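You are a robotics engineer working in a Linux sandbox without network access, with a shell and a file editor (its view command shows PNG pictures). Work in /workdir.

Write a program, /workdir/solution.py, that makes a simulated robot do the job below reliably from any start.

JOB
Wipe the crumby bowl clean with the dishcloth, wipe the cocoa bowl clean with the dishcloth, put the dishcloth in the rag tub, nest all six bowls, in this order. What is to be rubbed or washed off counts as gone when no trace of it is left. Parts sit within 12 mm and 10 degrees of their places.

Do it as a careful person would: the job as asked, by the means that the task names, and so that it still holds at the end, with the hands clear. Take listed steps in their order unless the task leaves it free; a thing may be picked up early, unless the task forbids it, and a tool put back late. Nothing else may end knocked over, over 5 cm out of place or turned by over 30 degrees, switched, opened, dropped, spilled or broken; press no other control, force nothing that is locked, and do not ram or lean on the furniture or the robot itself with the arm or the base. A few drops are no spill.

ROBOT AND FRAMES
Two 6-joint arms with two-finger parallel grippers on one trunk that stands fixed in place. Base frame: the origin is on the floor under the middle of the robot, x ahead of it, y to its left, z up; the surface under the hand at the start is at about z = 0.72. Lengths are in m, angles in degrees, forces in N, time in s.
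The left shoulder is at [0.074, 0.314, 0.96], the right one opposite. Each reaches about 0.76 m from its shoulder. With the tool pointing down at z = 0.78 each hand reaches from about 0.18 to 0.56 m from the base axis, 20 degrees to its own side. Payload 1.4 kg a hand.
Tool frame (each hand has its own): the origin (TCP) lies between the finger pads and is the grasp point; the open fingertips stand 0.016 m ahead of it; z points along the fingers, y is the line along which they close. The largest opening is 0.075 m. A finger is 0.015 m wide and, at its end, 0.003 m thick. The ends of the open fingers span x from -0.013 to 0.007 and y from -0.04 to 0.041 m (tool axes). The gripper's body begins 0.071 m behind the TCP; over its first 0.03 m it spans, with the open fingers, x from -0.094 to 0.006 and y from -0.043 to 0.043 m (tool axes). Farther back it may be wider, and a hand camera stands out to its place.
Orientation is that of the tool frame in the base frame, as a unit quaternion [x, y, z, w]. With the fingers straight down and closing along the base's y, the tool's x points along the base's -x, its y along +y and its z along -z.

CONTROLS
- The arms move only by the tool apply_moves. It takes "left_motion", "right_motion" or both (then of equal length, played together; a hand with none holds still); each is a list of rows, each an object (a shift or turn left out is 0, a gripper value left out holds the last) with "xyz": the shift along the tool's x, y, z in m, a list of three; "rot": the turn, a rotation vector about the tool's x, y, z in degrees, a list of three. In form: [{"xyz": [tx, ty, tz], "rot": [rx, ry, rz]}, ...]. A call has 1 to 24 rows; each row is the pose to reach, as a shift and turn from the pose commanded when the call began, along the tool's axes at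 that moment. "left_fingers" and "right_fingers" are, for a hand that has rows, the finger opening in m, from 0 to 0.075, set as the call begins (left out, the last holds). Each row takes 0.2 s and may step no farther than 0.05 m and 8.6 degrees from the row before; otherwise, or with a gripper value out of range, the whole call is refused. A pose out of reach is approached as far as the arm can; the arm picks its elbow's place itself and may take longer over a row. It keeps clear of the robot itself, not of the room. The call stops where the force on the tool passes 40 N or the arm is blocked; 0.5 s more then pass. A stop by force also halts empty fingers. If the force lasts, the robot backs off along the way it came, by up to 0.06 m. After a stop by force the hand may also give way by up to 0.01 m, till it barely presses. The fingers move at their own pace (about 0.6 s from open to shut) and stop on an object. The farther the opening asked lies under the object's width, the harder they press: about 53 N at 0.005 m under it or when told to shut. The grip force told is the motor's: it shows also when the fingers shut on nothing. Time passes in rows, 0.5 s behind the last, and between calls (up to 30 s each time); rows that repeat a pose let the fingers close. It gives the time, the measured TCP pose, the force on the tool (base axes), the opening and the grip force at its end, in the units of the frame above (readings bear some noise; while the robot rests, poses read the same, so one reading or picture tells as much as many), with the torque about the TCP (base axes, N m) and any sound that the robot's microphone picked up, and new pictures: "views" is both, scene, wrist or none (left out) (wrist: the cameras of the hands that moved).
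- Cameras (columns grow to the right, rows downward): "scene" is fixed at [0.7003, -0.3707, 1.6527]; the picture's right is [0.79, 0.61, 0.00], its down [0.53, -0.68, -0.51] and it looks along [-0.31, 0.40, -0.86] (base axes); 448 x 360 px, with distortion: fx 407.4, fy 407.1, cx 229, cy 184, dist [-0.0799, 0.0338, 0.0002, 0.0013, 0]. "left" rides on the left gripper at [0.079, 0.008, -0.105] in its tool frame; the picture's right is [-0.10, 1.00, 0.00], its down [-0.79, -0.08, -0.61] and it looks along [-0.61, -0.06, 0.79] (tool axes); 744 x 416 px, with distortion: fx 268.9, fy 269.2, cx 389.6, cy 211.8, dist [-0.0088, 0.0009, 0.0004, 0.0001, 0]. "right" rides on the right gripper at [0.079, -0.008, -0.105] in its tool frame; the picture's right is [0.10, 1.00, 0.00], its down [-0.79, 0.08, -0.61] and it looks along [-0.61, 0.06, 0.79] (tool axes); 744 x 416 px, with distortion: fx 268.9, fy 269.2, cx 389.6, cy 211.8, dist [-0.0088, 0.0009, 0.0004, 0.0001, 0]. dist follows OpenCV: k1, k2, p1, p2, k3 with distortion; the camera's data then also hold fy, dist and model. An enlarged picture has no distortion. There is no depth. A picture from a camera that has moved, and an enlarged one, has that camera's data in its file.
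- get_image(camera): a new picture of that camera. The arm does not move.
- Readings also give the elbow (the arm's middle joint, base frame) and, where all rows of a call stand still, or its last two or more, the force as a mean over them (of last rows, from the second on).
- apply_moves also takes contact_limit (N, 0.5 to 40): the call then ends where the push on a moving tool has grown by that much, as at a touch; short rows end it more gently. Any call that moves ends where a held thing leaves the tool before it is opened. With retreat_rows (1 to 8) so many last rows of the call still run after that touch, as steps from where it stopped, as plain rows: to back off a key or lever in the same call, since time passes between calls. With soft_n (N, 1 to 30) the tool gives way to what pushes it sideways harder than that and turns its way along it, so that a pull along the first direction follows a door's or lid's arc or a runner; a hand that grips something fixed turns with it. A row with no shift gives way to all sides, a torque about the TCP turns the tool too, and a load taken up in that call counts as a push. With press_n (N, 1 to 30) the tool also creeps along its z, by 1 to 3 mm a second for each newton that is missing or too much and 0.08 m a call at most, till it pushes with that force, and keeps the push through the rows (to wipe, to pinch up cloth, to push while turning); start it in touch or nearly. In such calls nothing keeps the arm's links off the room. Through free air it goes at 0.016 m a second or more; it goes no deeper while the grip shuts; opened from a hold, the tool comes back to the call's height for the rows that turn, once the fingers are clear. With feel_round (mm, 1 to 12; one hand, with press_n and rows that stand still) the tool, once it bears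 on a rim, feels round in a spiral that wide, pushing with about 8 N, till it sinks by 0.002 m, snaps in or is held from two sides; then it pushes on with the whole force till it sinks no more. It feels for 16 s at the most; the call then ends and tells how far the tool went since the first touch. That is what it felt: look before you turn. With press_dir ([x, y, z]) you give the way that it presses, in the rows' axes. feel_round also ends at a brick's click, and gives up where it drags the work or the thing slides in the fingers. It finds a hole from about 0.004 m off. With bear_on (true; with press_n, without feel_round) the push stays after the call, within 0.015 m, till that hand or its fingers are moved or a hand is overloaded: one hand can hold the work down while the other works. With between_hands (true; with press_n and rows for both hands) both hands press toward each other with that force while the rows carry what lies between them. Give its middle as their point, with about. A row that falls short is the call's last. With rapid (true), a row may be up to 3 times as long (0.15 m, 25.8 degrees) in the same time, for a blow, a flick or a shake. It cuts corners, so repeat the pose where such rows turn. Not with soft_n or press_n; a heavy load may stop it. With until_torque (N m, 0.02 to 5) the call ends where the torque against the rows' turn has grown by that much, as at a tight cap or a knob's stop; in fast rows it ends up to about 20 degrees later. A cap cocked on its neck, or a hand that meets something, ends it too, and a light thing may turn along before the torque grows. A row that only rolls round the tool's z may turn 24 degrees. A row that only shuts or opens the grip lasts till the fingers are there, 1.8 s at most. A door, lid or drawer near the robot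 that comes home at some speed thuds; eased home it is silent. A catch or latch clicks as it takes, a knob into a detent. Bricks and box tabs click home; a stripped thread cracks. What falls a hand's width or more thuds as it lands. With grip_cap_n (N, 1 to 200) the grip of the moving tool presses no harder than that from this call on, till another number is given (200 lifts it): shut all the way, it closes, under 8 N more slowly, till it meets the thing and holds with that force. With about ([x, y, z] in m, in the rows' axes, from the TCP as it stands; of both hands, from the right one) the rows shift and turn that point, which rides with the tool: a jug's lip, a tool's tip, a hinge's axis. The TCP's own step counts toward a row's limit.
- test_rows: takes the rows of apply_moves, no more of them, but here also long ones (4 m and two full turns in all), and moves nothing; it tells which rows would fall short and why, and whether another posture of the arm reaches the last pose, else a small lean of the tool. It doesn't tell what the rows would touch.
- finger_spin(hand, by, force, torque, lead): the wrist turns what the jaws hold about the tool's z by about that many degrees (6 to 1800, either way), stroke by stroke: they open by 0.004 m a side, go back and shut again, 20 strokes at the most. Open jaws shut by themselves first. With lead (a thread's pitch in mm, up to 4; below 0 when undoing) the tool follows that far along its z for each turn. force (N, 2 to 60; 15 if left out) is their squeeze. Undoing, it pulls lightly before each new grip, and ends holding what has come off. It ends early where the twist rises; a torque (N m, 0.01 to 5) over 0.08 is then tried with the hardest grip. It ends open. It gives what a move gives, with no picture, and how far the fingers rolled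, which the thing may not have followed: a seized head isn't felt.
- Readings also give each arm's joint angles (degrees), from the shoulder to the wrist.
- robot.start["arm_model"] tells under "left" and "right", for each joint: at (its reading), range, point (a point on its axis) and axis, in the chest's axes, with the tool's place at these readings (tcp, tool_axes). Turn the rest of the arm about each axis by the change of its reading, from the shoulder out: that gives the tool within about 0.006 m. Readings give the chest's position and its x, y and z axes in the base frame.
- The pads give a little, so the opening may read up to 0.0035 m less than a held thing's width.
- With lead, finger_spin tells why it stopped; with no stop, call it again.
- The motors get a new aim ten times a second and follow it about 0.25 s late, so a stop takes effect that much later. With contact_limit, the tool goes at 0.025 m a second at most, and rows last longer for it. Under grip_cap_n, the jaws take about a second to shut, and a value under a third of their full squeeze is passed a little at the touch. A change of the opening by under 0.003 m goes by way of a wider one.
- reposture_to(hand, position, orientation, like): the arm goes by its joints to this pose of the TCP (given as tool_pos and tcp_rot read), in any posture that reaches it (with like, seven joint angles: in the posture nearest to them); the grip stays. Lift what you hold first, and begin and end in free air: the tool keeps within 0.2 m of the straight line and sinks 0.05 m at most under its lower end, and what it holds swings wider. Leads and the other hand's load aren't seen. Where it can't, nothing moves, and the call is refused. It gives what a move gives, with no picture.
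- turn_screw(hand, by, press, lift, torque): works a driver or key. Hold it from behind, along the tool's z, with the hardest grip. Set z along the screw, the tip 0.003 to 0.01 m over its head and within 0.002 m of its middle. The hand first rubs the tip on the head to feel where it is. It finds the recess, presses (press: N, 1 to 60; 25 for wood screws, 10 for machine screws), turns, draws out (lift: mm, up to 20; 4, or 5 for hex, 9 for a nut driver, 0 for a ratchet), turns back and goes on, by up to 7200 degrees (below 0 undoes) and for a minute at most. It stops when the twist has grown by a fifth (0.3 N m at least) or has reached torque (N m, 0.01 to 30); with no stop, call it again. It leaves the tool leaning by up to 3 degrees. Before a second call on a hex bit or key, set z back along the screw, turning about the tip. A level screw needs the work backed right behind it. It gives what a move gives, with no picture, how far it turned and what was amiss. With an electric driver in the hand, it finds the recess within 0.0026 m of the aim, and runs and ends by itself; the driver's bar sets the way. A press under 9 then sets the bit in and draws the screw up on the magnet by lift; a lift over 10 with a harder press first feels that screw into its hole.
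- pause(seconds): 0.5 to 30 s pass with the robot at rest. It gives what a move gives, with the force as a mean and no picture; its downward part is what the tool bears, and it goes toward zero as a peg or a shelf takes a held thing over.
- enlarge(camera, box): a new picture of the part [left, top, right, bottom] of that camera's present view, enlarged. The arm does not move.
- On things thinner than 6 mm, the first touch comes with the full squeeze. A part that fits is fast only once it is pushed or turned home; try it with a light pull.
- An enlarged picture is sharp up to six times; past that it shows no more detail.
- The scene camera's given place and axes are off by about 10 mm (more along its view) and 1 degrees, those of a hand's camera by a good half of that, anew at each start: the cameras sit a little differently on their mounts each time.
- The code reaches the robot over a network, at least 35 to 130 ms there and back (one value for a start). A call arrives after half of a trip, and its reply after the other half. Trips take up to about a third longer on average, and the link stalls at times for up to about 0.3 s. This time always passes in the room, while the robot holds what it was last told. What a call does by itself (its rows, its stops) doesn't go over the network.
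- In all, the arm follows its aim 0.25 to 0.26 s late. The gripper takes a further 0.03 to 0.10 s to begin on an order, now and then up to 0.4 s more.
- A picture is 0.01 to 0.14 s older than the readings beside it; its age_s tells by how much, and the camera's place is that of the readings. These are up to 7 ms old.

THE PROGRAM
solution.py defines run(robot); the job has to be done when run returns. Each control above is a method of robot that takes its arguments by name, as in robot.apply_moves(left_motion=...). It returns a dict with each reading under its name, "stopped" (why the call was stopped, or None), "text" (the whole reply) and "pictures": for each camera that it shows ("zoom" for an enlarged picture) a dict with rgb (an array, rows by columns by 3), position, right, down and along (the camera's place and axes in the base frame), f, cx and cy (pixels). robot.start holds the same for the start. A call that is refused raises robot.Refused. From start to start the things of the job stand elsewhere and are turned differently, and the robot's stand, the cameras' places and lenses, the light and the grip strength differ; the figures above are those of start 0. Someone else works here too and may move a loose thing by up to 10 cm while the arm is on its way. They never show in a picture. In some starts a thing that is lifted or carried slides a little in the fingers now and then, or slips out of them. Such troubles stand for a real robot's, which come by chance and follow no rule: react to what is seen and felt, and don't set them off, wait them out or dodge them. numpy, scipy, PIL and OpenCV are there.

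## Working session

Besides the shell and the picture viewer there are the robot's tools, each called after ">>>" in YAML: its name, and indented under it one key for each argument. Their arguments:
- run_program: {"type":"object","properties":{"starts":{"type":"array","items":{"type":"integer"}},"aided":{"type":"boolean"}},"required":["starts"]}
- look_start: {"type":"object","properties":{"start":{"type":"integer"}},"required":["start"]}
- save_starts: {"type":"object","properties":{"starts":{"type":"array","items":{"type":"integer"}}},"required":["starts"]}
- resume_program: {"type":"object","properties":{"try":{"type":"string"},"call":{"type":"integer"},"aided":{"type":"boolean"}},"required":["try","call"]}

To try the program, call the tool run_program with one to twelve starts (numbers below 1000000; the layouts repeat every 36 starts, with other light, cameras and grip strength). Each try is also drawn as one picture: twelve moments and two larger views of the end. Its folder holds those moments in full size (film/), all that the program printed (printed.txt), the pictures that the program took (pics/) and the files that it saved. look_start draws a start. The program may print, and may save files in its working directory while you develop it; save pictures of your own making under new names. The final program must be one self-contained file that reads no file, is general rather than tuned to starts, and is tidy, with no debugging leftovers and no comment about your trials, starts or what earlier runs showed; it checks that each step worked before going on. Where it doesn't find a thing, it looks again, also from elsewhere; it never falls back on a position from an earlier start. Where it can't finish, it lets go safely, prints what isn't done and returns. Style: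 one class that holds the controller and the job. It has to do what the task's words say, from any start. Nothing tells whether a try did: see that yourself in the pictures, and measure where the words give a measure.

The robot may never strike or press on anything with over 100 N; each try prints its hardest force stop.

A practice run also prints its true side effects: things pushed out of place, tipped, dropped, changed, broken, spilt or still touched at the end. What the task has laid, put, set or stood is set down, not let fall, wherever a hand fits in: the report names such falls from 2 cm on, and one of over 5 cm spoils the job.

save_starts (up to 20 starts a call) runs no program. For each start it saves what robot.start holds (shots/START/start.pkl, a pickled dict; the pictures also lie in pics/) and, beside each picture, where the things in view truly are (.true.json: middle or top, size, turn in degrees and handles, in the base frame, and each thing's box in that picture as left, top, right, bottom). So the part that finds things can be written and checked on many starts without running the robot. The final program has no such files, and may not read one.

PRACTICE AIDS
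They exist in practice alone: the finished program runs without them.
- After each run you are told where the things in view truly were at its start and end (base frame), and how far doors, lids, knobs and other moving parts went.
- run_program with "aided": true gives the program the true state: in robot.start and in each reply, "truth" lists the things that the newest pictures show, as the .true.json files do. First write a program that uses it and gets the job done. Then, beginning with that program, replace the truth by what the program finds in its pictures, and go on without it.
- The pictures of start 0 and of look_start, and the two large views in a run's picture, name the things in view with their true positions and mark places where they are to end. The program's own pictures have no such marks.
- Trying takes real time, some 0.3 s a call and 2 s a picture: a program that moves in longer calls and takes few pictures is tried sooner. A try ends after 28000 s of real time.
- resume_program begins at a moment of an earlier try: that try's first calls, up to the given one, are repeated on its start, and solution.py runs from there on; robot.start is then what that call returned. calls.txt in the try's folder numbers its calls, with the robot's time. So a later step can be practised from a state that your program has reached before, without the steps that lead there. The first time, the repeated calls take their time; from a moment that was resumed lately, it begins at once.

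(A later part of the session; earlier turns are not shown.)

View /workdir/dev/cr.png

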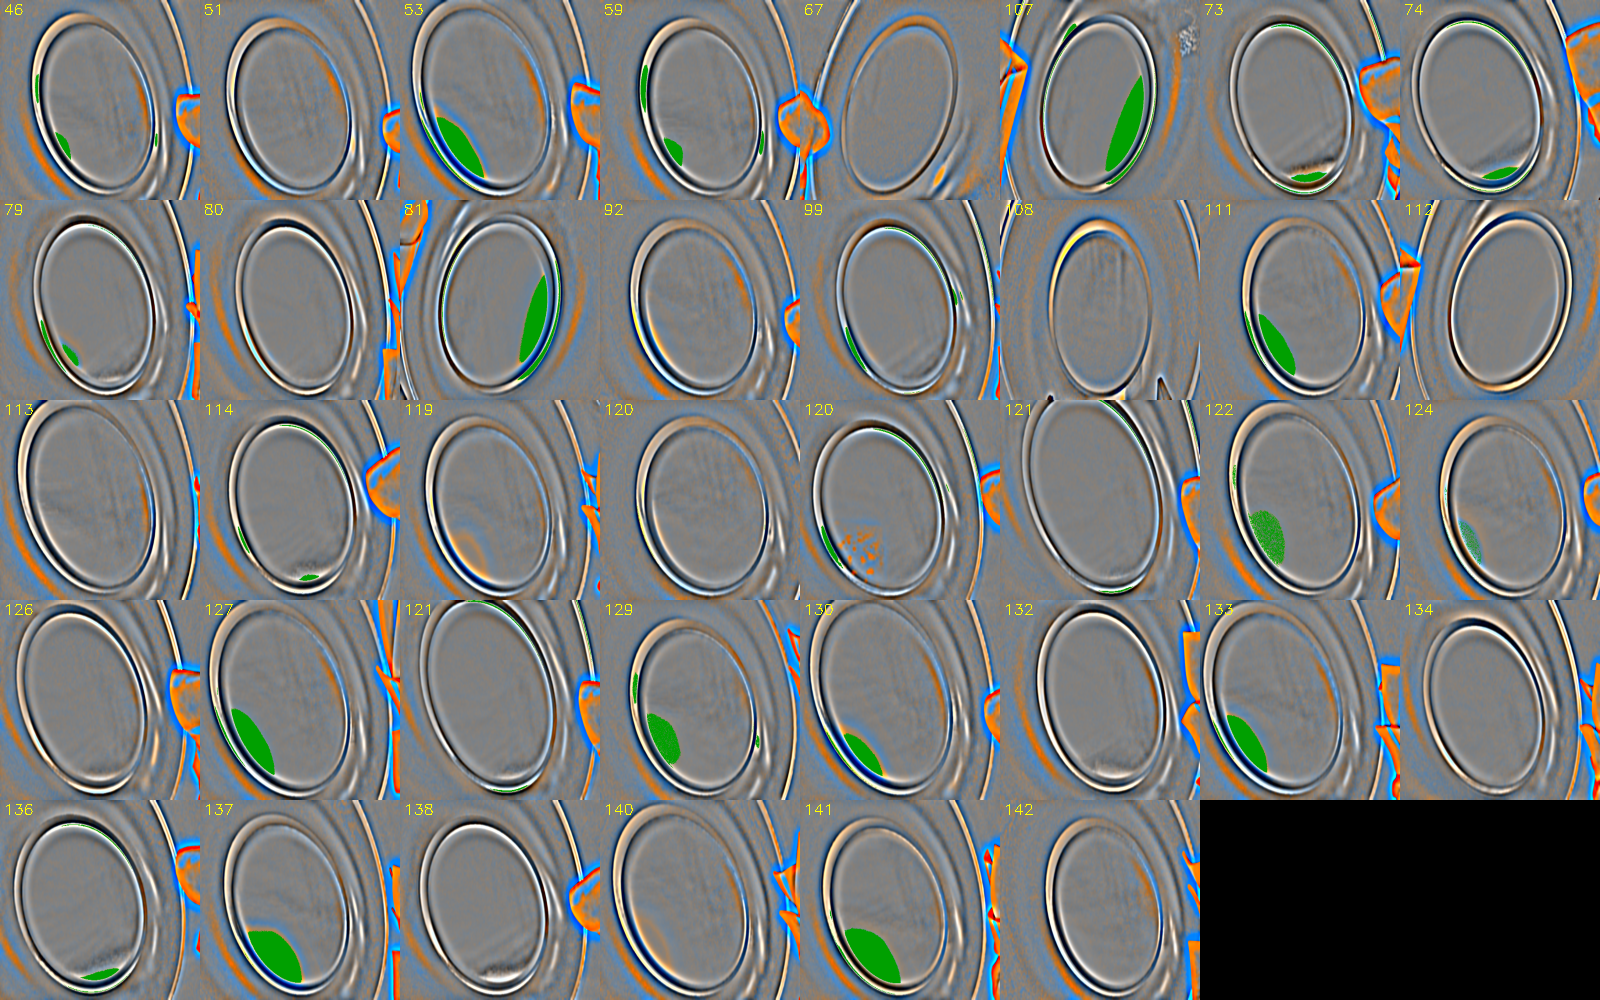

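View /workdir/dev/co.png

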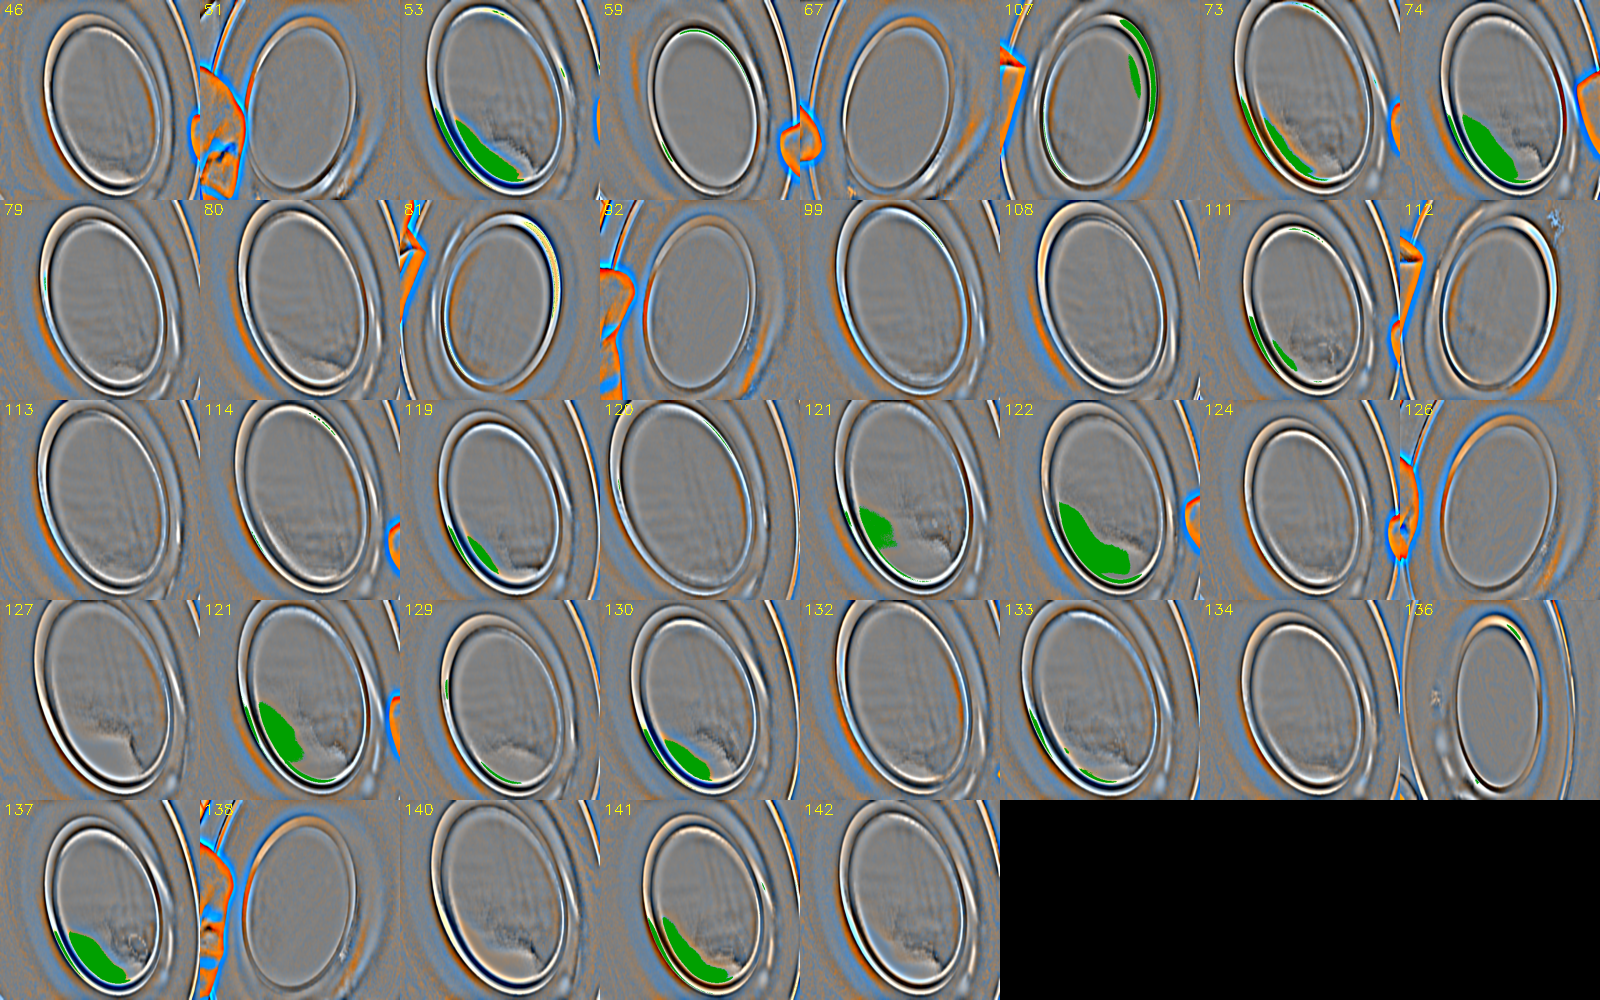

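```bash
cd /workdir && wc -l src/*.py solution.py && cat src/1_geo.py
```

```text
   190 src/1_geo.py
   339 src/2_vis.py
  1093 src/3_job.py
  1622 solution.py
  3244 total
"""Wipes two soiled bowls with the dishcloth, puts the cloth in the rag tub and nests six bowls.

Things are found with the hand cameras: a vessel by its rolled rim, the cloth by its colour.
A pose is a pair (position, rotation matrix) in the base frame.
"""
from itertools import product
from types import SimpleNamespace

import cv2
import numpy as np
from scipy.ndimage import maximum_filter
from scipy.spatial.transform import Rotation

UP = np.array([0.0, 0.0, 1.0])
TABLE = 0.72

CRUMBY, COCOA, TUB, CLOTH = "crumby bowl", "cocoa bowl", "rag tub", "dishcloth"
LARGE, MEDIUM, SMALL, TINY = (f"{size} prep bowl" for size in ("large", "medium", "small", "tiny"))
BOWLS = (CRUMBY, COCOA, LARGE, MEDIUM, SMALL, TINY)
VESSELS = BOWLS + (TUB,)
RADIUS = dict(zip(VESSELS + (CLOTH,), (0.1105, 0.0955, 0.0815, 0.0675, 0.0545, 0.0415, 0.074, 0.07)))
HEIGHT = dict(zip(VESSELS + (CLOTH,), (0.059, 0.054, 0.050, 0.046, 0.041, 0.036, 0.075, 0.015)))
FLARE = dict(zip(BOWLS, np.radians((30, 29, 29, 25, 21, 19))))  # the wall's lean under the rim
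BITE = dict(zip(BOWLS, (0.032, 0.027, 0.026, 0.024, 0.021, 0.018)))  # fingertips below the rim
INSET = dict(zip(BOWLS[1:], (0.0, 0.001, 0.0015, 0.002, 0.0065)))  # the finger's room when nesting
FLOOR_SHARE = 0.53  # a bowl's flat floor against its rim
SHEET = 0.002  # thickness of a bowl's floor
BEAD = 0.002  # radius of the roll at a rim
TUB_LIP = 0.005  # the tub's flat rim fits this much higher than a rolled one
GLOSSY = 0.48  # log contrast inside a vessel that parts the steel bowls from the matt tub

SHOULDER = {"left": np.array([0.06, 0.3, 0.96]), "right": np.array([0.06, -0.3, 0.96])}
OTHER = {"left": "right", "right": "left"}
SHOULDER_OFFSET, UPPER_ARM, FOREARM, ELBOW_BEND = 0.02, 0.264, 0.2522, 0.2405
WRIST_LINK, HAND_LENGTH, HAND_OFFSET, FINGERTIP = 0.074, 0.1663, 0.044, 0.016
PAD_MIDDLE = -0.006  # along the tool's x
JOINT_LOW = np.radians([-100, -70, 14, -88, -88, -118])
JOINT_HIGH = np.radians([100, 118, 165, 88, 88, 118])
JOINT_LAG = np.radians([0.2, 0.85, 0.55, 0.55, 0.6, 0.45])  # friction holds a joint this far back
PLATFORM_FRONT, PLATFORM_BOTTOM, PLATFORM_TOP = 0.17, 0.82, 0.895


# ---------------------------------------------------------------- geometry

def turn(vector):
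    return cv2.Rodrigues(np.asarray(vector, float))[0]


def turn_vector(matrix):
    return Rotation.from_matrix(matrix).as_rotvec()


def unit(vector):
    return vector / (np.linalg.norm(vector, axis=-1, keepdims=True) + 1e-12)


def level(vector):
    return np.array([vector[0], vector[1], 0.0])


def apart(a, b):
    return float(np.hypot(a[0] - b[0], a[1] - b[1]))


def heading(angle):
    return np.array([np.cos(angle), np.sin(angle), 0.0])


def ring(count):
    angle = np.linspace(0, 2 * np.pi, count, endpoint=False)
    return np.column_stack([np.cos(angle), np.sin(angle), np.zeros(count)])


def righting(normal):
    """The smallest turn that points this direction straight up, as a rotation vector."""
    return unit(np.cross(normal, UP)) * np.arccos(np.clip(normal[2], -1, 1))


def rim_height(name):
    return TABLE + HEIGHT[name] - BEAD


def pointing_down(yaw=0.0, lean=0.0, outward=(1.0, 0.0, 0.0)):
    """Fingers down, turned by yaw, then swung by lean so that they point more outward."""
    return turn(np.cross(outward, UP) * lean) @ turn(UP * yaw) @ np.diag([-1.0, 1.0, -1.0])


def rim_grip(name, centre, azimuth, side, lean):
    """Pose with one finger inside and one outside the wall of a level bowl with this rim centre."""
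    out = heading(azimuth)
    along = -(np.cos(lean) * UP + np.sin(lean) * out)
    closing = side * (np.cos(lean) * out - np.sin(lean) * UP)
    rotation = np.column_stack([np.cross(closing, along), closing, along])
    top = centre + out * (RADIUS[name] - 1.5 * BEAD) + UP * BEAD
    return top + rotation @ [-PAD_MIDDLE, 0.0, BITE[name] - FINGERTIP], rotation


def held_bowl(name, grasp):
    """Rim centre and axes of a held bowl in the tool frame.

    The grasp is the rim's point between the fingers, the wall's flare (signed by its side) and the pitch.
    """
    axes = turn([0.0, grasp[4], 0.0]) @ turn([grasp[3], 0.0, 0.0]) @ np.diag([-1.0, 1.0, -1.0])
    return grasp[:3] + np.sign(grasp[3]) * (RADIUS[name] - BEAD) * axes[:, 1], axes


def shifted(pose, shift):
    return pose[0] + shift, pose[1]


def backed(pose, distance):
    return shifted(pose, -distance * pose[1][:, 2])


def line(start, end, step=0.04, turn_step=0.12):
    """Evenly spaced poses after start, up to end."""
    spin = turn_vector(start[1].T @ end[1])
    count = int(max(np.linalg.norm(end[0] - start[0]) / step, np.linalg.norm(spin) / turn_step)) + 1
    return [(start[0] + (end[0] - start[0]) * t, start[1] @ turn(spin * t)) for t in np.arange(1, count + 1) / count]


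def posture(hand, pose):
    """Joint angles for a pose, the arm's length to spare, and the two wrist points."""
    position, rotation = pose
    along = rotation[:, 2]
    wrist = position - HAND_LENGTH * along - HAND_OFFSET * rotation[:, 0]
    reach = wrist - SHOULDER[hand]
    azimuth = np.arctan2(reach[1], reach[0])
    out, side = heading(azimuth), heading(azimuth + np.pi / 2)
    pitch = np.arctan2(-along[2], along @ out)
    link = WRIST_LINK * (np.cos(pitch) * out - np.sin(pitch) * UP)
    ahead, above = (reach - link) @ out - SHOULDER_OFFSET, (reach - link)[2]
    spare = UPPER_ARM + FOREARM - np.hypot(ahead, above)
    span = UPPER_ARM + FOREARM - min(max(spare, 1e-6), 0.48)
    shoulder = (np.pi / 2 - np.arctan2(above, ahead)
                - np.arccos((UPPER_ARM ** 2 + span ** 2 - FOREARM ** 2) / (2 * UPPER_ARM * span)))
    elbow = ELBOW_BEND + np.arccos((span ** 2 - UPPER_ARM ** 2 - FOREARM ** 2) / (2 * UPPER_ARM * FOREARM))
    unrolled = -np.sin(pitch) * out - np.cos(pitch) * UP
    angles = np.array([azimuth, shoulder, elbow, pitch - shoulder - elbow + np.pi / 2,
                       np.arcsin(np.clip(along @ side, -1, 1)),
                       np.arctan2(-unrolled @ rotation[:, 1], unrolled @ rotation[:, 0])])
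    return SimpleNamespace(angles=angles, spare=spare, wrist=wrist, knuckle=wrist - link,
                           motor=wrist - 0.05 * unrolled)


def pose_of(hand, angles):
    azimuth, shoulder, elbow, bend, swing, roll = angles
    out, side = heading(azimuth), heading(azimuth + np.pi / 2)
    forearm, pitch = shoulder + elbow - ELBOW_BEND, shoulder + elbow + bend - np.pi / 2
    link = np.cos(pitch) * out - np.sin(pitch) * UP
    wrist = (SHOULDER[hand] + SHOULDER_OFFSET * out + WRIST_LINK * link
             + UPPER_ARM * (np.sin(shoulder) * out + np.cos(shoulder) * UP)
             + FOREARM * (np.sin(forearm) * out + np.cos(forearm) * UP))
    along = np.cos(swing) * link + np.sin(swing) * side
    across = turn(along * roll) @ (-np.sin(pitch) * out - np.cos(pitch) * UP)
    return (wrist + HAND_LENGTH * along + HAND_OFFSET * across,
            np.column_stack([across, np.cross(along, across), along]))


def freedom(hand, pose):
    """Degrees left to the nearest joint stop; the arm's full stretch counts 1 degree to 2 mm."""
    arm = posture(hand, pose)
    stops = np.minimum(arm.angles - JOINT_LOW, JOINT_HIGH - arm.angles)
    stops[2] = JOINT_HIGH[2] - arm.angles[2]
    return min(np.degrees(stops.min()), arm.spare * 500)


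def sweep(hand, start, end):
    """Like line, but the hand turns the way its joints allow, and keeps within their reach."""
    first, last = posture(hand, start).angles, posture(hand, end).angles
    fine = [(start[0] + (end[0] - start[0]) * t, pose_of(hand, first + (last - first) * t)[1])
            for t in np.linspace(0, 1, 9)]
    spin = sum(np.linalg.norm(turn_vector(a[1].T @ b[1])) for a, b in zip(fine, fine[1:]))
    count = int(max(np.linalg.norm(end[0] - start[0]) / 0.04, spin / 0.125)) + 1
    return [(start[0] + (end[0] - start[0]) * t, pose_of(hand, first + (last - first) * t)[1])
            for t in np.arange(1, count + 1) / count]


def hand_balls(hand, pose, opening):
    """Balls (centres and radii) that stand in for the fingers, the camera and the wrist."""
    local = [[x, side * (opening / 2 + thickness), FINGERTIP - 0.078 * share, 0.0]
             for share, thickness in ((0.2, 0.006), (0.4, 0.01), (0.6, 0.018), (0.8, 0.025), (1.0, 0.033))
             for side in (-1, 1) for x in (0.007 - 0.011 * share, -0.013 - 0.05 * share)]
    local += [[x, y, -0.072, 0.0] for x in (0.006, -0.044, -0.094) for y in (-0.045, 0.0, 0.045)]
    local = np.array(local + [[0.085, 0.0, -0.107, 0.018], [0.04, 0.0, -0.115, 0.012]])
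    arm = posture(hand, pose)
    return (np.vstack([pose[0] + local[:, :3] @ pose[1].T, arm.wrist, arm.knuckle, arm.motor]),
            np.r_[local[:, 3], 0.05, 0.05, 0.04])
```

```bash
cd /workdir && cat src/2_vis.py
```

```text
# ---------------------------------------------------------------- pictures

def make_view(picture):
    """A picture with its camera, its edges (double-angle form, length 0 to 1) and its sharp slopes."""
    view = SimpleNamespace(
        rgb=picture["rgb"], eye=np.array(picture["position"], float),
        axes=np.array([picture["right"], picture["down"], picture["along"]], float),
        f=np.array([picture["f"], picture.get("fy", picture["f"])]),
        centre=np.array([picture["cx"], picture["cy"]]),
        dist=np.array(picture.get("dist", np.zeros(5)), float))
    view.clear = np.zeros(view.rgb.shape[:2], np.uint8)
    view.clear[2:-2, 2:-2] = 1
    view.grey = np.log(view.rgb.astype(np.float32).mean(axis=2) + 15)
    fine = cv2.GaussianBlur(view.grey, (0, 0), 0.8) - cv2.GaussianBlur(view.grey, (0, 0), 3.0)
    gx, gy = cv2.Scharr(fine, -1, 1, 0) / 32, cv2.Scharr(fine, -1, 0, 1) / 32
    power = gx * gx + gy * gy
    local = cv2.GaussianBlur(power, (0, 0), 3.0)
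    floor = max(0.006, 2.2 * float(np.sqrt(np.percentile(power, 30))))
    view.edges = np.dstack([gx * gx - gy * gy, 2 * gx * gy]) / (power + 0.6 * local + floor ** 2)[..., None]
    colour = np.log(view.rgb.astype(np.float32) + 12)
    shades = np.dstack([colour.mean(axis=2), 2.5 * (colour[..., 2] - colour[..., 0])])
    sharp = cv2.GaussianBlur(shades, (0, 0), 0.8) - cv2.GaussianBlur(shades, (0, 0), 2.2)
    view.slopes = np.dstack([cv2.Scharr(sharp, -1, 1, 0), cv2.Scharr(sharp, -1, 0, 1)]) / 32
    return view


def project(view, points):
    local = (points - view.eye) @ view.axes.T
    depth = np.maximum(local[..., 2], 1e-3)
    x, y = np.clip(local[..., 0] / depth, -2, 2), np.clip(local[..., 1] / depth, -2, 2)
    k1, k2, p1, p2, _ = view.dist
    r2 = x * x + y * y
    gain = 1 + r2 * (k1 + r2 * k2)
    return view.centre + view.f * np.stack([x * gain + 2 * p1 * x * y + p2 * (r2 + 2 * x * x),
                                            y * gain + 2 * p2 * x * y + p1 * (r2 + 2 * y * y)], -1)


def rays(view, pixels):
    matrix = np.array([[view.f[0], 0, view.centre[0]], [0, view.f[1], view.centre[1]], [0, 0, 1]])
    flat = cv2.undistortPoints(np.asarray(pixels, float).reshape(-1, 1, 2), matrix, view.dist)[:, 0]
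    return unit(np.column_stack([flat, np.ones(len(flat))]) @ view.axes)


def sample(image, pixels):
    grid = pixels.reshape(-1, pixels.shape[-2], 2).astype(np.float32)
    parts = [cv2.remap(image, grid[i:i + 30000], None, cv2.INTER_LINEAR) for i in range(0, len(grid), 30000)]
    return np.concatenate(parts).reshape(pixels.shape[:-1] + image.shape[2:])


def on_plane(view, pixels, height):
    levelling = turn([*view.error[1:], 0.0])
    eye, direction = view.pivot + levelling @ (view.eye - view.pivot), rays(view, pixels) @ levelling.T
    return eye + direction * ((height + view.error[0] - eye[2]) / np.minimum(direction[:, 2], -0.05))[:, None]


def hide(view, points, margin=0):
    """Takes the outline of these points out of the part of the picture that is searched."""
    hull = cv2.convexHull(project(view, points).astype(np.int32))
    cv2.fillConvexPoly(view.clear, hull, 0)
    if margin:
        cv2.polylines(view.clear, [hull], True, 0, 2 * margin)


def hide_gripper(view, pose, opening):
    half = opening / 2
    finger = np.array([[0.008, half - 0.002, 0.017], [0.008, half + 0.006, 0.017], [-0.015, half - 0.002, 0.016],
                       [-0.004, half + 0.030, -0.045], [-0.004, half + 0.034, -0.066],
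                       [-0.06, half - 0.002, -0.06], [-0.06, half + 0.032, -0.066]])
    body = np.array([[x, y, -0.06] for x in (-0.006, -0.2) for y in (-0.06, 0.06)])
    for part in (finger, finger * [1, -1, 1], body):
        hide(view, pose[0] + part @ pose[1].T)


def find_tip(grey, near):
    """Pixel of the dark fingertip that points up near the expected pixel."""
    u, v = np.round(near).astype(int)
    patch = cv2.GaussianBlur(grey[v - 35:v + 55, u - 55:u + 55], (0, 0), 0.8)
    dark, light = np.percentile(patch[55:], 12), np.percentile(patch[:45], 60)
    mask = (patch < dark + 0.42 * (light - dark)).astype(np.uint8)
    labels = cv2.connectedComponents(cv2.morphologyEx(mask, cv2.MORPH_OPEN, np.ones((3, 3))))[1]
    bottom = labels[-1][labels[-1] > 0]
    if not len(bottom):
        return None
    rows, columns = np.nonzero(labels == np.bincount(bottom).argmax())
    top = rows <= rows.min() + 2
    if rows.min() == 0 or np.ptp(columns[top]) > 10:
        return None
    return np.array([u - 55 + columns[top].mean(), v - 35 + rows.min()])


def outline(view, points):
    """Pixels of closed curves and their outward normals in the picture."""
    pixels = project(view, points)
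    along = unit(np.roll(pixels, -1, -2) - np.roll(pixels, 1, -2))
    return pixels, np.stack([-along[..., 1], along[..., 0]], -1)


def agreement(edges, pixels, normals):
    field = sample(edges, pixels)
    nx, ny = normals[..., 0], normals[..., 1]
    return field[..., 0] * (nx * nx - ny * ny) + 2 * field[..., 1] * nx * ny


def tilted(points, tilt, pivot):
    """Points of a level world in the frame of the readings, which is tilted about pivot."""
    return (points - pivot) @ turn([tilt[0], tilt[1], 0.0]) + pivot


def rim_points(rims, count):
    """Middle lines of rims, which are rows of offset (x, y, z) and radius."""
    return rims[:, None, :3] + (rims[:, None, 3:] - BEAD) * ring(count)


def lone_rim(name):
    return np.array([[0.0, 0.0, 0.0, RADIUS[name]]])


def rim_frame(view, points):
    """Pixels, normals and pixels to the millimetre along rims, each as one flat list."""
    pixels, normals = outline(view, points)
    across = unit(np.cross(np.roll(points, -1, -2) - np.roll(points, 1, -2), points - view.eye))
    scale = np.abs(((project(view, points + 0.001 * across) - pixels) * normals).sum(-1)).clip(0.5, 10)
    return pixels.reshape(-1, 1, 2), normals.reshape(-1, 1, 2), scale.reshape(-1, 1)


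def band_match(view, pixels, normals, scale):
    """How much each place across a line, in quarter millimetres, looks like the middle of a rim.

    A rim is a light band with a sharp outer edge. Three points along the line give one row.
    """
    places = pixels + (np.arange(-64, 65) / 4 * scale)[..., None] * normals
    seen = (sample(view.clear, places) > 0).reshape(-1, 3, 129).all(axis=1)
    slopes = sample(view.slopes, places)
    slopes = slopes[..., :2] * normals[..., :1] + slopes[..., 2:] * normals[..., 1:]
    slopes = (slopes.reshape(-1, 3, 129, 2).mean(axis=1) * seen[..., None]).astype(np.float32)
    power = (slopes ** 2).sum(axis=-1)
    norm = power + 6 * cv2.blur(power, (49, 3)) + 0.004 ** 2
    light, blue = slopes[..., 0] / np.sqrt(norm), slopes[..., 1] / np.sqrt(norm)
    match = (np.roll(power / norm + 0.35 * blue, -8, 1) - 0.3 * np.roll(cv2.blur(light, (5, 1)), -7, 1)
             + 0.4 * np.roll(cv2.blur(light, (13, 1)), 7, 1))
    usual = (match * seen).sum(axis=1, keepdims=True) / (seen.sum(axis=1, keepdims=True) + 1)
    return np.where(np.roll(seen, -8, 1), match - usual, 0).astype(np.float32), seen[:, 56:73].all(axis=1)


def refine(view, shape, start, prior, spread, reach):
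    """Fits the five values from which shape makes rims, by trials that narrow down from within reach of start."""
    state, chance = np.array(start, float), np.random.default_rng(0)
    for span in (1000 * reach, 2.0):
        pixels, normals, scale = rim_frame(view, shape(state))
        match, seen = band_match(view, pixels, normals, scale)
        effect = np.hstack([((project(view, shape(state + 1e-4 * axis)).reshape(-1, 1, 2) - pixels) * normals).sum(2)
                            for axis in np.eye(5)]) / (1e-4 * scale)
        effect = effect[1::3]
        firmness = effect[seen].T @ effect[seen] / max(seen.sum(), 1) + np.diag((0.5 * span / spread) ** 2)
        stride = np.linalg.cholesky(np.linalg.inv(firmness)).T
        best, width = np.zeros((1, 5)), span / 4
        for blur, keep in ((0.25 * span, 30), (0.15 * span, 12), (0.1 * span, 6)):
            steps = chance.normal(size=(len(best), 2400 // len(best), 5)) @ stride
            trials = np.vstack([best, (best[:, None] + width * steps).reshape(-1, 5)])
            columns = np.rint(4 * trials @ effect.T).clip(-52, 52).astype(np.int32) + 64
            soft = cv2.GaussianBlur(match, (0, 0), 2.8 * blur, sigmaY=0.01)
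            merit = soft.take(columns + 129 * np.arange(len(soft), dtype=np.int32)).mean(axis=1)
            order = np.argsort(0.003 * (((state + trials - prior) / spread) ** 2).sum(axis=1) - merit)
            best, fitness, width = trials[order[:keep]], merit[order[0]], 0.35 * blur
        state = state + best[0]
    pixels, normals, scale = (part[1::3] for part in rim_frame(view, shape(state)))
    band = pixels + (np.linspace(-2.6, 2.6, 9) * scale)[..., None] * normals
    strength = np.linalg.norm(sample(view.edges, band), axis=-1)
    aligned = (agreement(view.edges, band, normals) / (strength + 1e-6)).clip(0) ** 8
    support = np.clip((strength * (1.3 * aligned - 0.3)).mean(axis=1) / 0.25, -1, 1) @ seen
    score = (0.5 * support + 0.8 * len(seen) * fitness) / max(seen.sum(), 0.3 * len(seen))
    return SimpleNamespace(state=state, rim=shape(state)[0, ::3], seen=seen.mean(), score=score)


def fit_rims(view, rims, start, prior, spread, reach):
    """Fits the centre of a set of level rims and the tilt of the hand's readings."""
    circles = rim_points(rims, 300 if len(rims) < 3 else 150)
    fit = refine(view, lambda values: tilted(values[:3] + circles, values[3:], view.pivot), start, prior, spread, reach)
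    fit.centre, fit.tilt = fit.state[:3], fit.state[3:]
    fit.score -= 0.02 * (((fit.state - prior) / spread)[2:] ** 2).sum()
    return fit


def softened(view, pixels):
    return cv2.GaussianBlur(view.edges * view.clear[..., None], (0, 0), max(0.8, pixels))


def rough_match(view, edges, rims):
    """How well each set of rims, given as points, lies on edges."""
    pixels, normals = outline(view, rims)
    seen = sample(view.clear, pixels) > 0
    return ((agreement(edges, pixels, normals) * seen).sum(axis=(-1, -2))
            / np.maximum(seen.sum(axis=(-1, -2)), 0.55 * rims.shape[-2] * rims.shape[-3]))


def peaks(scores, count):
    """Indices of the highest local peaks of a table of scores."""
    places = np.argwhere(scores >= maximum_filter(scores, 3))
    return sorted(map(tuple, places), key=lambda at: -scores[at])[:count]


def find_rims(view, rims, near, span, doubt=(0.007, 0.045), error=None, count=5):
    """Fits, best first, of a set of rims within span of a guessed centre.

    error is the rise and tilt to expect in the hand's readings, doubt that of the two.
    """
    error = view.error if error is None else error
    near, tilt = near + UP * error[0], error[1:]
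    distance, radius = np.linalg.norm(near - view.eye), rims[0, 3]
    step = float(np.clip(distance * 0.016, 0.0025, 0.0055))
    axis = np.arange(-int(span / step), int(span / step) + 1) * step
    flat = near + np.stack(np.meshgrid(axis, axis, [0.0], indexing="ij"), -1)[:, :, 0]
    scale_doubt = (doubt[0] + doubt[1] * apart(near, view.pivot)) / max(view.eye[2] - near[2], 0.05)
    layers = int(np.clip(round(1.5 * scale_doubt * radius / step), 0, 3))
    depths = np.arange(-layers, layers + 1)[:, None] * step / radius
    centres = flat[:, :, None] + depths * (flat - view.eye)[:, :, None]
    edges, circles = softened(view, 0.55 * step * view.f[0] / distance), rim_points(rims, 36 if len(rims) < 3 else 20)
    scores = np.full(centres.shape[:3], -1.0, np.float32)
    framed = (np.abs(project(view, flat) - view.centre) < 1.15 * view.centre).all(axis=-1) | (span < 0.05)
    for index in np.flatnonzero(framed.any(axis=1)):
        row = centres[index, framed[index]][..., None, None, :]
        scores[index, framed[index]] = rough_match(view, edges, tilted(row + circles, tilt, view.pivot))
    spread = np.array([0.2, 0.2, doubt[0], doubt[1], doubt[1]])
    fits = [fit_rims(view, rims, np.r_[centres[at], tilt], np.r_[flat[at[:2]], tilt], spread, 0.009)
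            for at in peaks(scores, count)]
    return sorted(fits, key=lambda fit: -fit.score)


def find_held(view, pose, name, grasp, looseness):
    """Fits the grasp, as held_bowl takes it, of a rim that runs between the fingers."""
    circle = rim_points(lone_rim(name), 300)

    def shape(values, stride=1):
        centre, axes = held_bowl(name, values)
        return pose[0] + (centre + circle[:, ::stride] @ axes.T) @ pose[1].T

    spread = np.array([0.002, 0.0007, 0.003, 0.05, 0.05]) * [1, 1, min(looseness, 2), looseness, looseness]
    angles = np.linspace(-2, 2, 1 + 2 * int(4 * looseness)) * spread[3]
    guesses = grasp + np.array([[[[0, 0, slide, flare, pitch] for slide in np.linspace(-2, 2, 7) * spread[2]]
                                 for pitch in angles] for flare in angles])
    rims = np.array([shape(guess, 10) for guess in guesses.reshape(-1, 5)])
    scores = rough_match(view, softened(view, 2.5), rims).reshape(guesses.shape[:3]).astype(np.float32)
    return max((refine(view, shape, guesses[at][scores[at].argmax()], grasp, spread, 0.006)
                for at in peaks(scores.max(axis=2), 3)), key=lambda fit: fit.score)


def gloss(view, fit):
    """How far the glints inside a rim outshine its duller parts: under GLOSSY for the tub, over it for steel."""
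    middle = fit.rim.mean(axis=0)
    pixels = np.array([project(view, middle + (fit.rim - middle) * share) for share in np.arange(0.1, 0.85, 0.05)])
    seen = (sample(view.clear, pixels) > 0) & (sample(cv2.dilate(cloth_mask(view), np.ones((13, 13))), pixels) == 0)
    return np.ptp(np.percentile(sample(view.grey, pixels)[seen], (20, 97))) if seen.mean() > 0.2 else GLOSSY


def mismatch(view, name, fit):
    """Marks down a fit whose surface is wrong for it; only the tub and two bowls are alike in size."""
    sense = {TUB: 1, LARGE: -1, MEDIUM: -1}.get(name, 0)
    return sense and float(np.clip(4 * sense * (gloss(view, fit) - GLOSSY), 0, 0.4))


def find_vessels(view, names):
    """The vessels that a wide view shows, as fits by name; a floor inside a rim is not taken for one."""
    fits = []
    for name in names:
        for fit in find_rims(view, lone_rim(name), level(view.eye + 0.15 * view.axes[2]) + UP * rim_height(name), 0.32):
            if fit.score > 0.45 and fit.seen > 0.45:
                fit.score -= mismatch(view, name, fit)
                fit.name, fit.outline = name, project(view, fit.rim).astype(np.float32)
                fits += [fit] * bool(fit.score > 0.45)
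    kept = []
    for fit in sorted(fits, key=lambda fit: -fit.score):
        if all(np.linalg.norm(fit.outline - other.outline, axis=1).mean() > 0.2 * np.ptp(fit.outline, axis=0).mean()
               for other in kept):
            kept.append(fit)
    found = {}
    for fit in kept:
        middle = tuple(map(float, fit.outline.mean(0)))
        if not any(cv2.pointPolygonTest(other.outline, middle, False) > 0
                   and cv2.contourArea(other.outline) > cv2.contourArea(fit.outline) for other in kept):
            found.setdefault(fit.name, fit)
    return found


def cloth_mask(view):
    """Patches that are as red as the clean cloth somewhere and no yellower than the soiled one."""
    colour = np.log(cv2.GaussianBlur(view.rgb, (0, 0), 1.0).astype(np.float32) + 6)
    red, yellow = colour[..., 0] - colour[..., 1], colour[..., 1] - colour[..., 2]
    red, yellow = red - np.median(red), np.maximum(yellow - np.median(yellow), 0)
    core, brown = (cv2.morphologyEx(mask.astype(np.uint8), cv2.MORPH_OPEN, np.ones((3, 3))) for mask in (
        (red - 0.7 * yellow > 0.2) & (colour[..., 0] > 3.5), (red - 0.5 * yellow > 0.09) & (red > 0.22)))
    brown = cv2.morphologyEx(brown, cv2.MORPH_CLOSE, cv2.getStructuringElement(cv2.MORPH_ELLIPSE, (13, 13)))
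    patches = cv2.connectedComponents(brown)[1]
    return brown * np.isin(patches, patches[core > 0])


def find_cloth(view):
    """The largest cloth-coloured patch, laid out on the table, or None."""
    patches = []
    for contour in cv2.findContours(cloth_mask(view), cv2.RETR_EXTERNAL, cv2.CHAIN_APPROX_NONE)[0]:
        if cv2.contourArea(contour) < 200:
            continue
        pixels = contour[:, 0].astype(float)
        edge = (on_plane(view, pixels, TABLE + 0.008)[:, :2] * 1000).astype(np.float32)
        moments = cv2.moments(edge)
        centre = np.array([moments["m10"], moments["m01"], 0.0]) / max(moments["m00"], 1.0) / 1000
        if 1500 < moments["m00"] < 55000 and apart(centre, view.eye) < 1.4 * (view.eye[2] - TABLE):
            whole = sample(cv2.erode(view.clear, np.ones((5, 5))), pixels[None]).mean()
            patches.append(SimpleNamespace(centre=centre, edge=edge, area=moments["m00"] * 1e-6, whole=whole,
                                           yaw=np.radians(cv2.minAreaRect(edge)[2])))
    return max(patches, key=lambda patch: patch.area, default=None)


def specks(image):
    """How much each pixel is the middle of a small round hollow; lines and steps count for nothing."""
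    depths = []
    for size in (2.0, 3.5):
        soft = cv2.GaussianBlur(image, (0, 0), size)
        xx, yy, xy, x, y = (cv2.Sobel(soft, -1, *order) for order in ((2, 0), (0, 2), (1, 1), (1, 0), (0, 1)))
        depths.append(size ** 2 * ((xx + yy) / 2 - 1.6 * np.hypot((xx - yy) / 2, xy)) - size * np.hypot(x, y) / 4)
    return np.max(depths, axis=0)


def find_traces(view, name, fit):
    """Specks on a bowl's floor as offsets from its middle, and which of the floor's points are hidden.

    Crumbs show by their yellow; cocoa is dark, and redder than the flecks of a reflection.
    """
    axis = np.arange(-0.7 * RADIUS[name], 0.7 * RADIUS[name], 0.0004)
    offsets = np.stack(np.meshgrid(axis, axis, [0.0]), -1)[:, :, 0]
    share = np.linalg.norm(offsets, axis=-1) / RADIUS[name]
    pixels = project(view, tilted(fit.centre - UP * (HEIGHT[name] - BEAD - SHEET) + offsets, fit.tilt, view.pivot))
    colour = np.log(sample(view.rgb.astype(np.float32), pixels) + 10)
    warmth = colour[..., 0] - colour[..., 2]
    covered = (cv2.GaussianBlur(warmth, (0, 0), 2) > np.percentile(warmth, 30) + 0.22).astype(np.uint8)
    covered = cv2.morphologyEx(covered, cv2.MORPH_OPEN, np.ones((17, 17))) | (sample(view.clear, pixels) == 0)
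    hidden = cv2.dilate(covered, np.ones((15, 15))) > 0
    dark, red = specks(colour.mean(axis=2)), specks(colour[..., 1:].mean(axis=2) - colour[..., 0])
    marked = specks(-warmth) > 0.03 if name == CRUMBY else dark > np.where(red > 0.009, 0.035, 0.075)
    return offsets[marked & ~hidden & (share < FLOOR_SHARE + 0.04)], hidden[share < FLOOR_SHARE]
```

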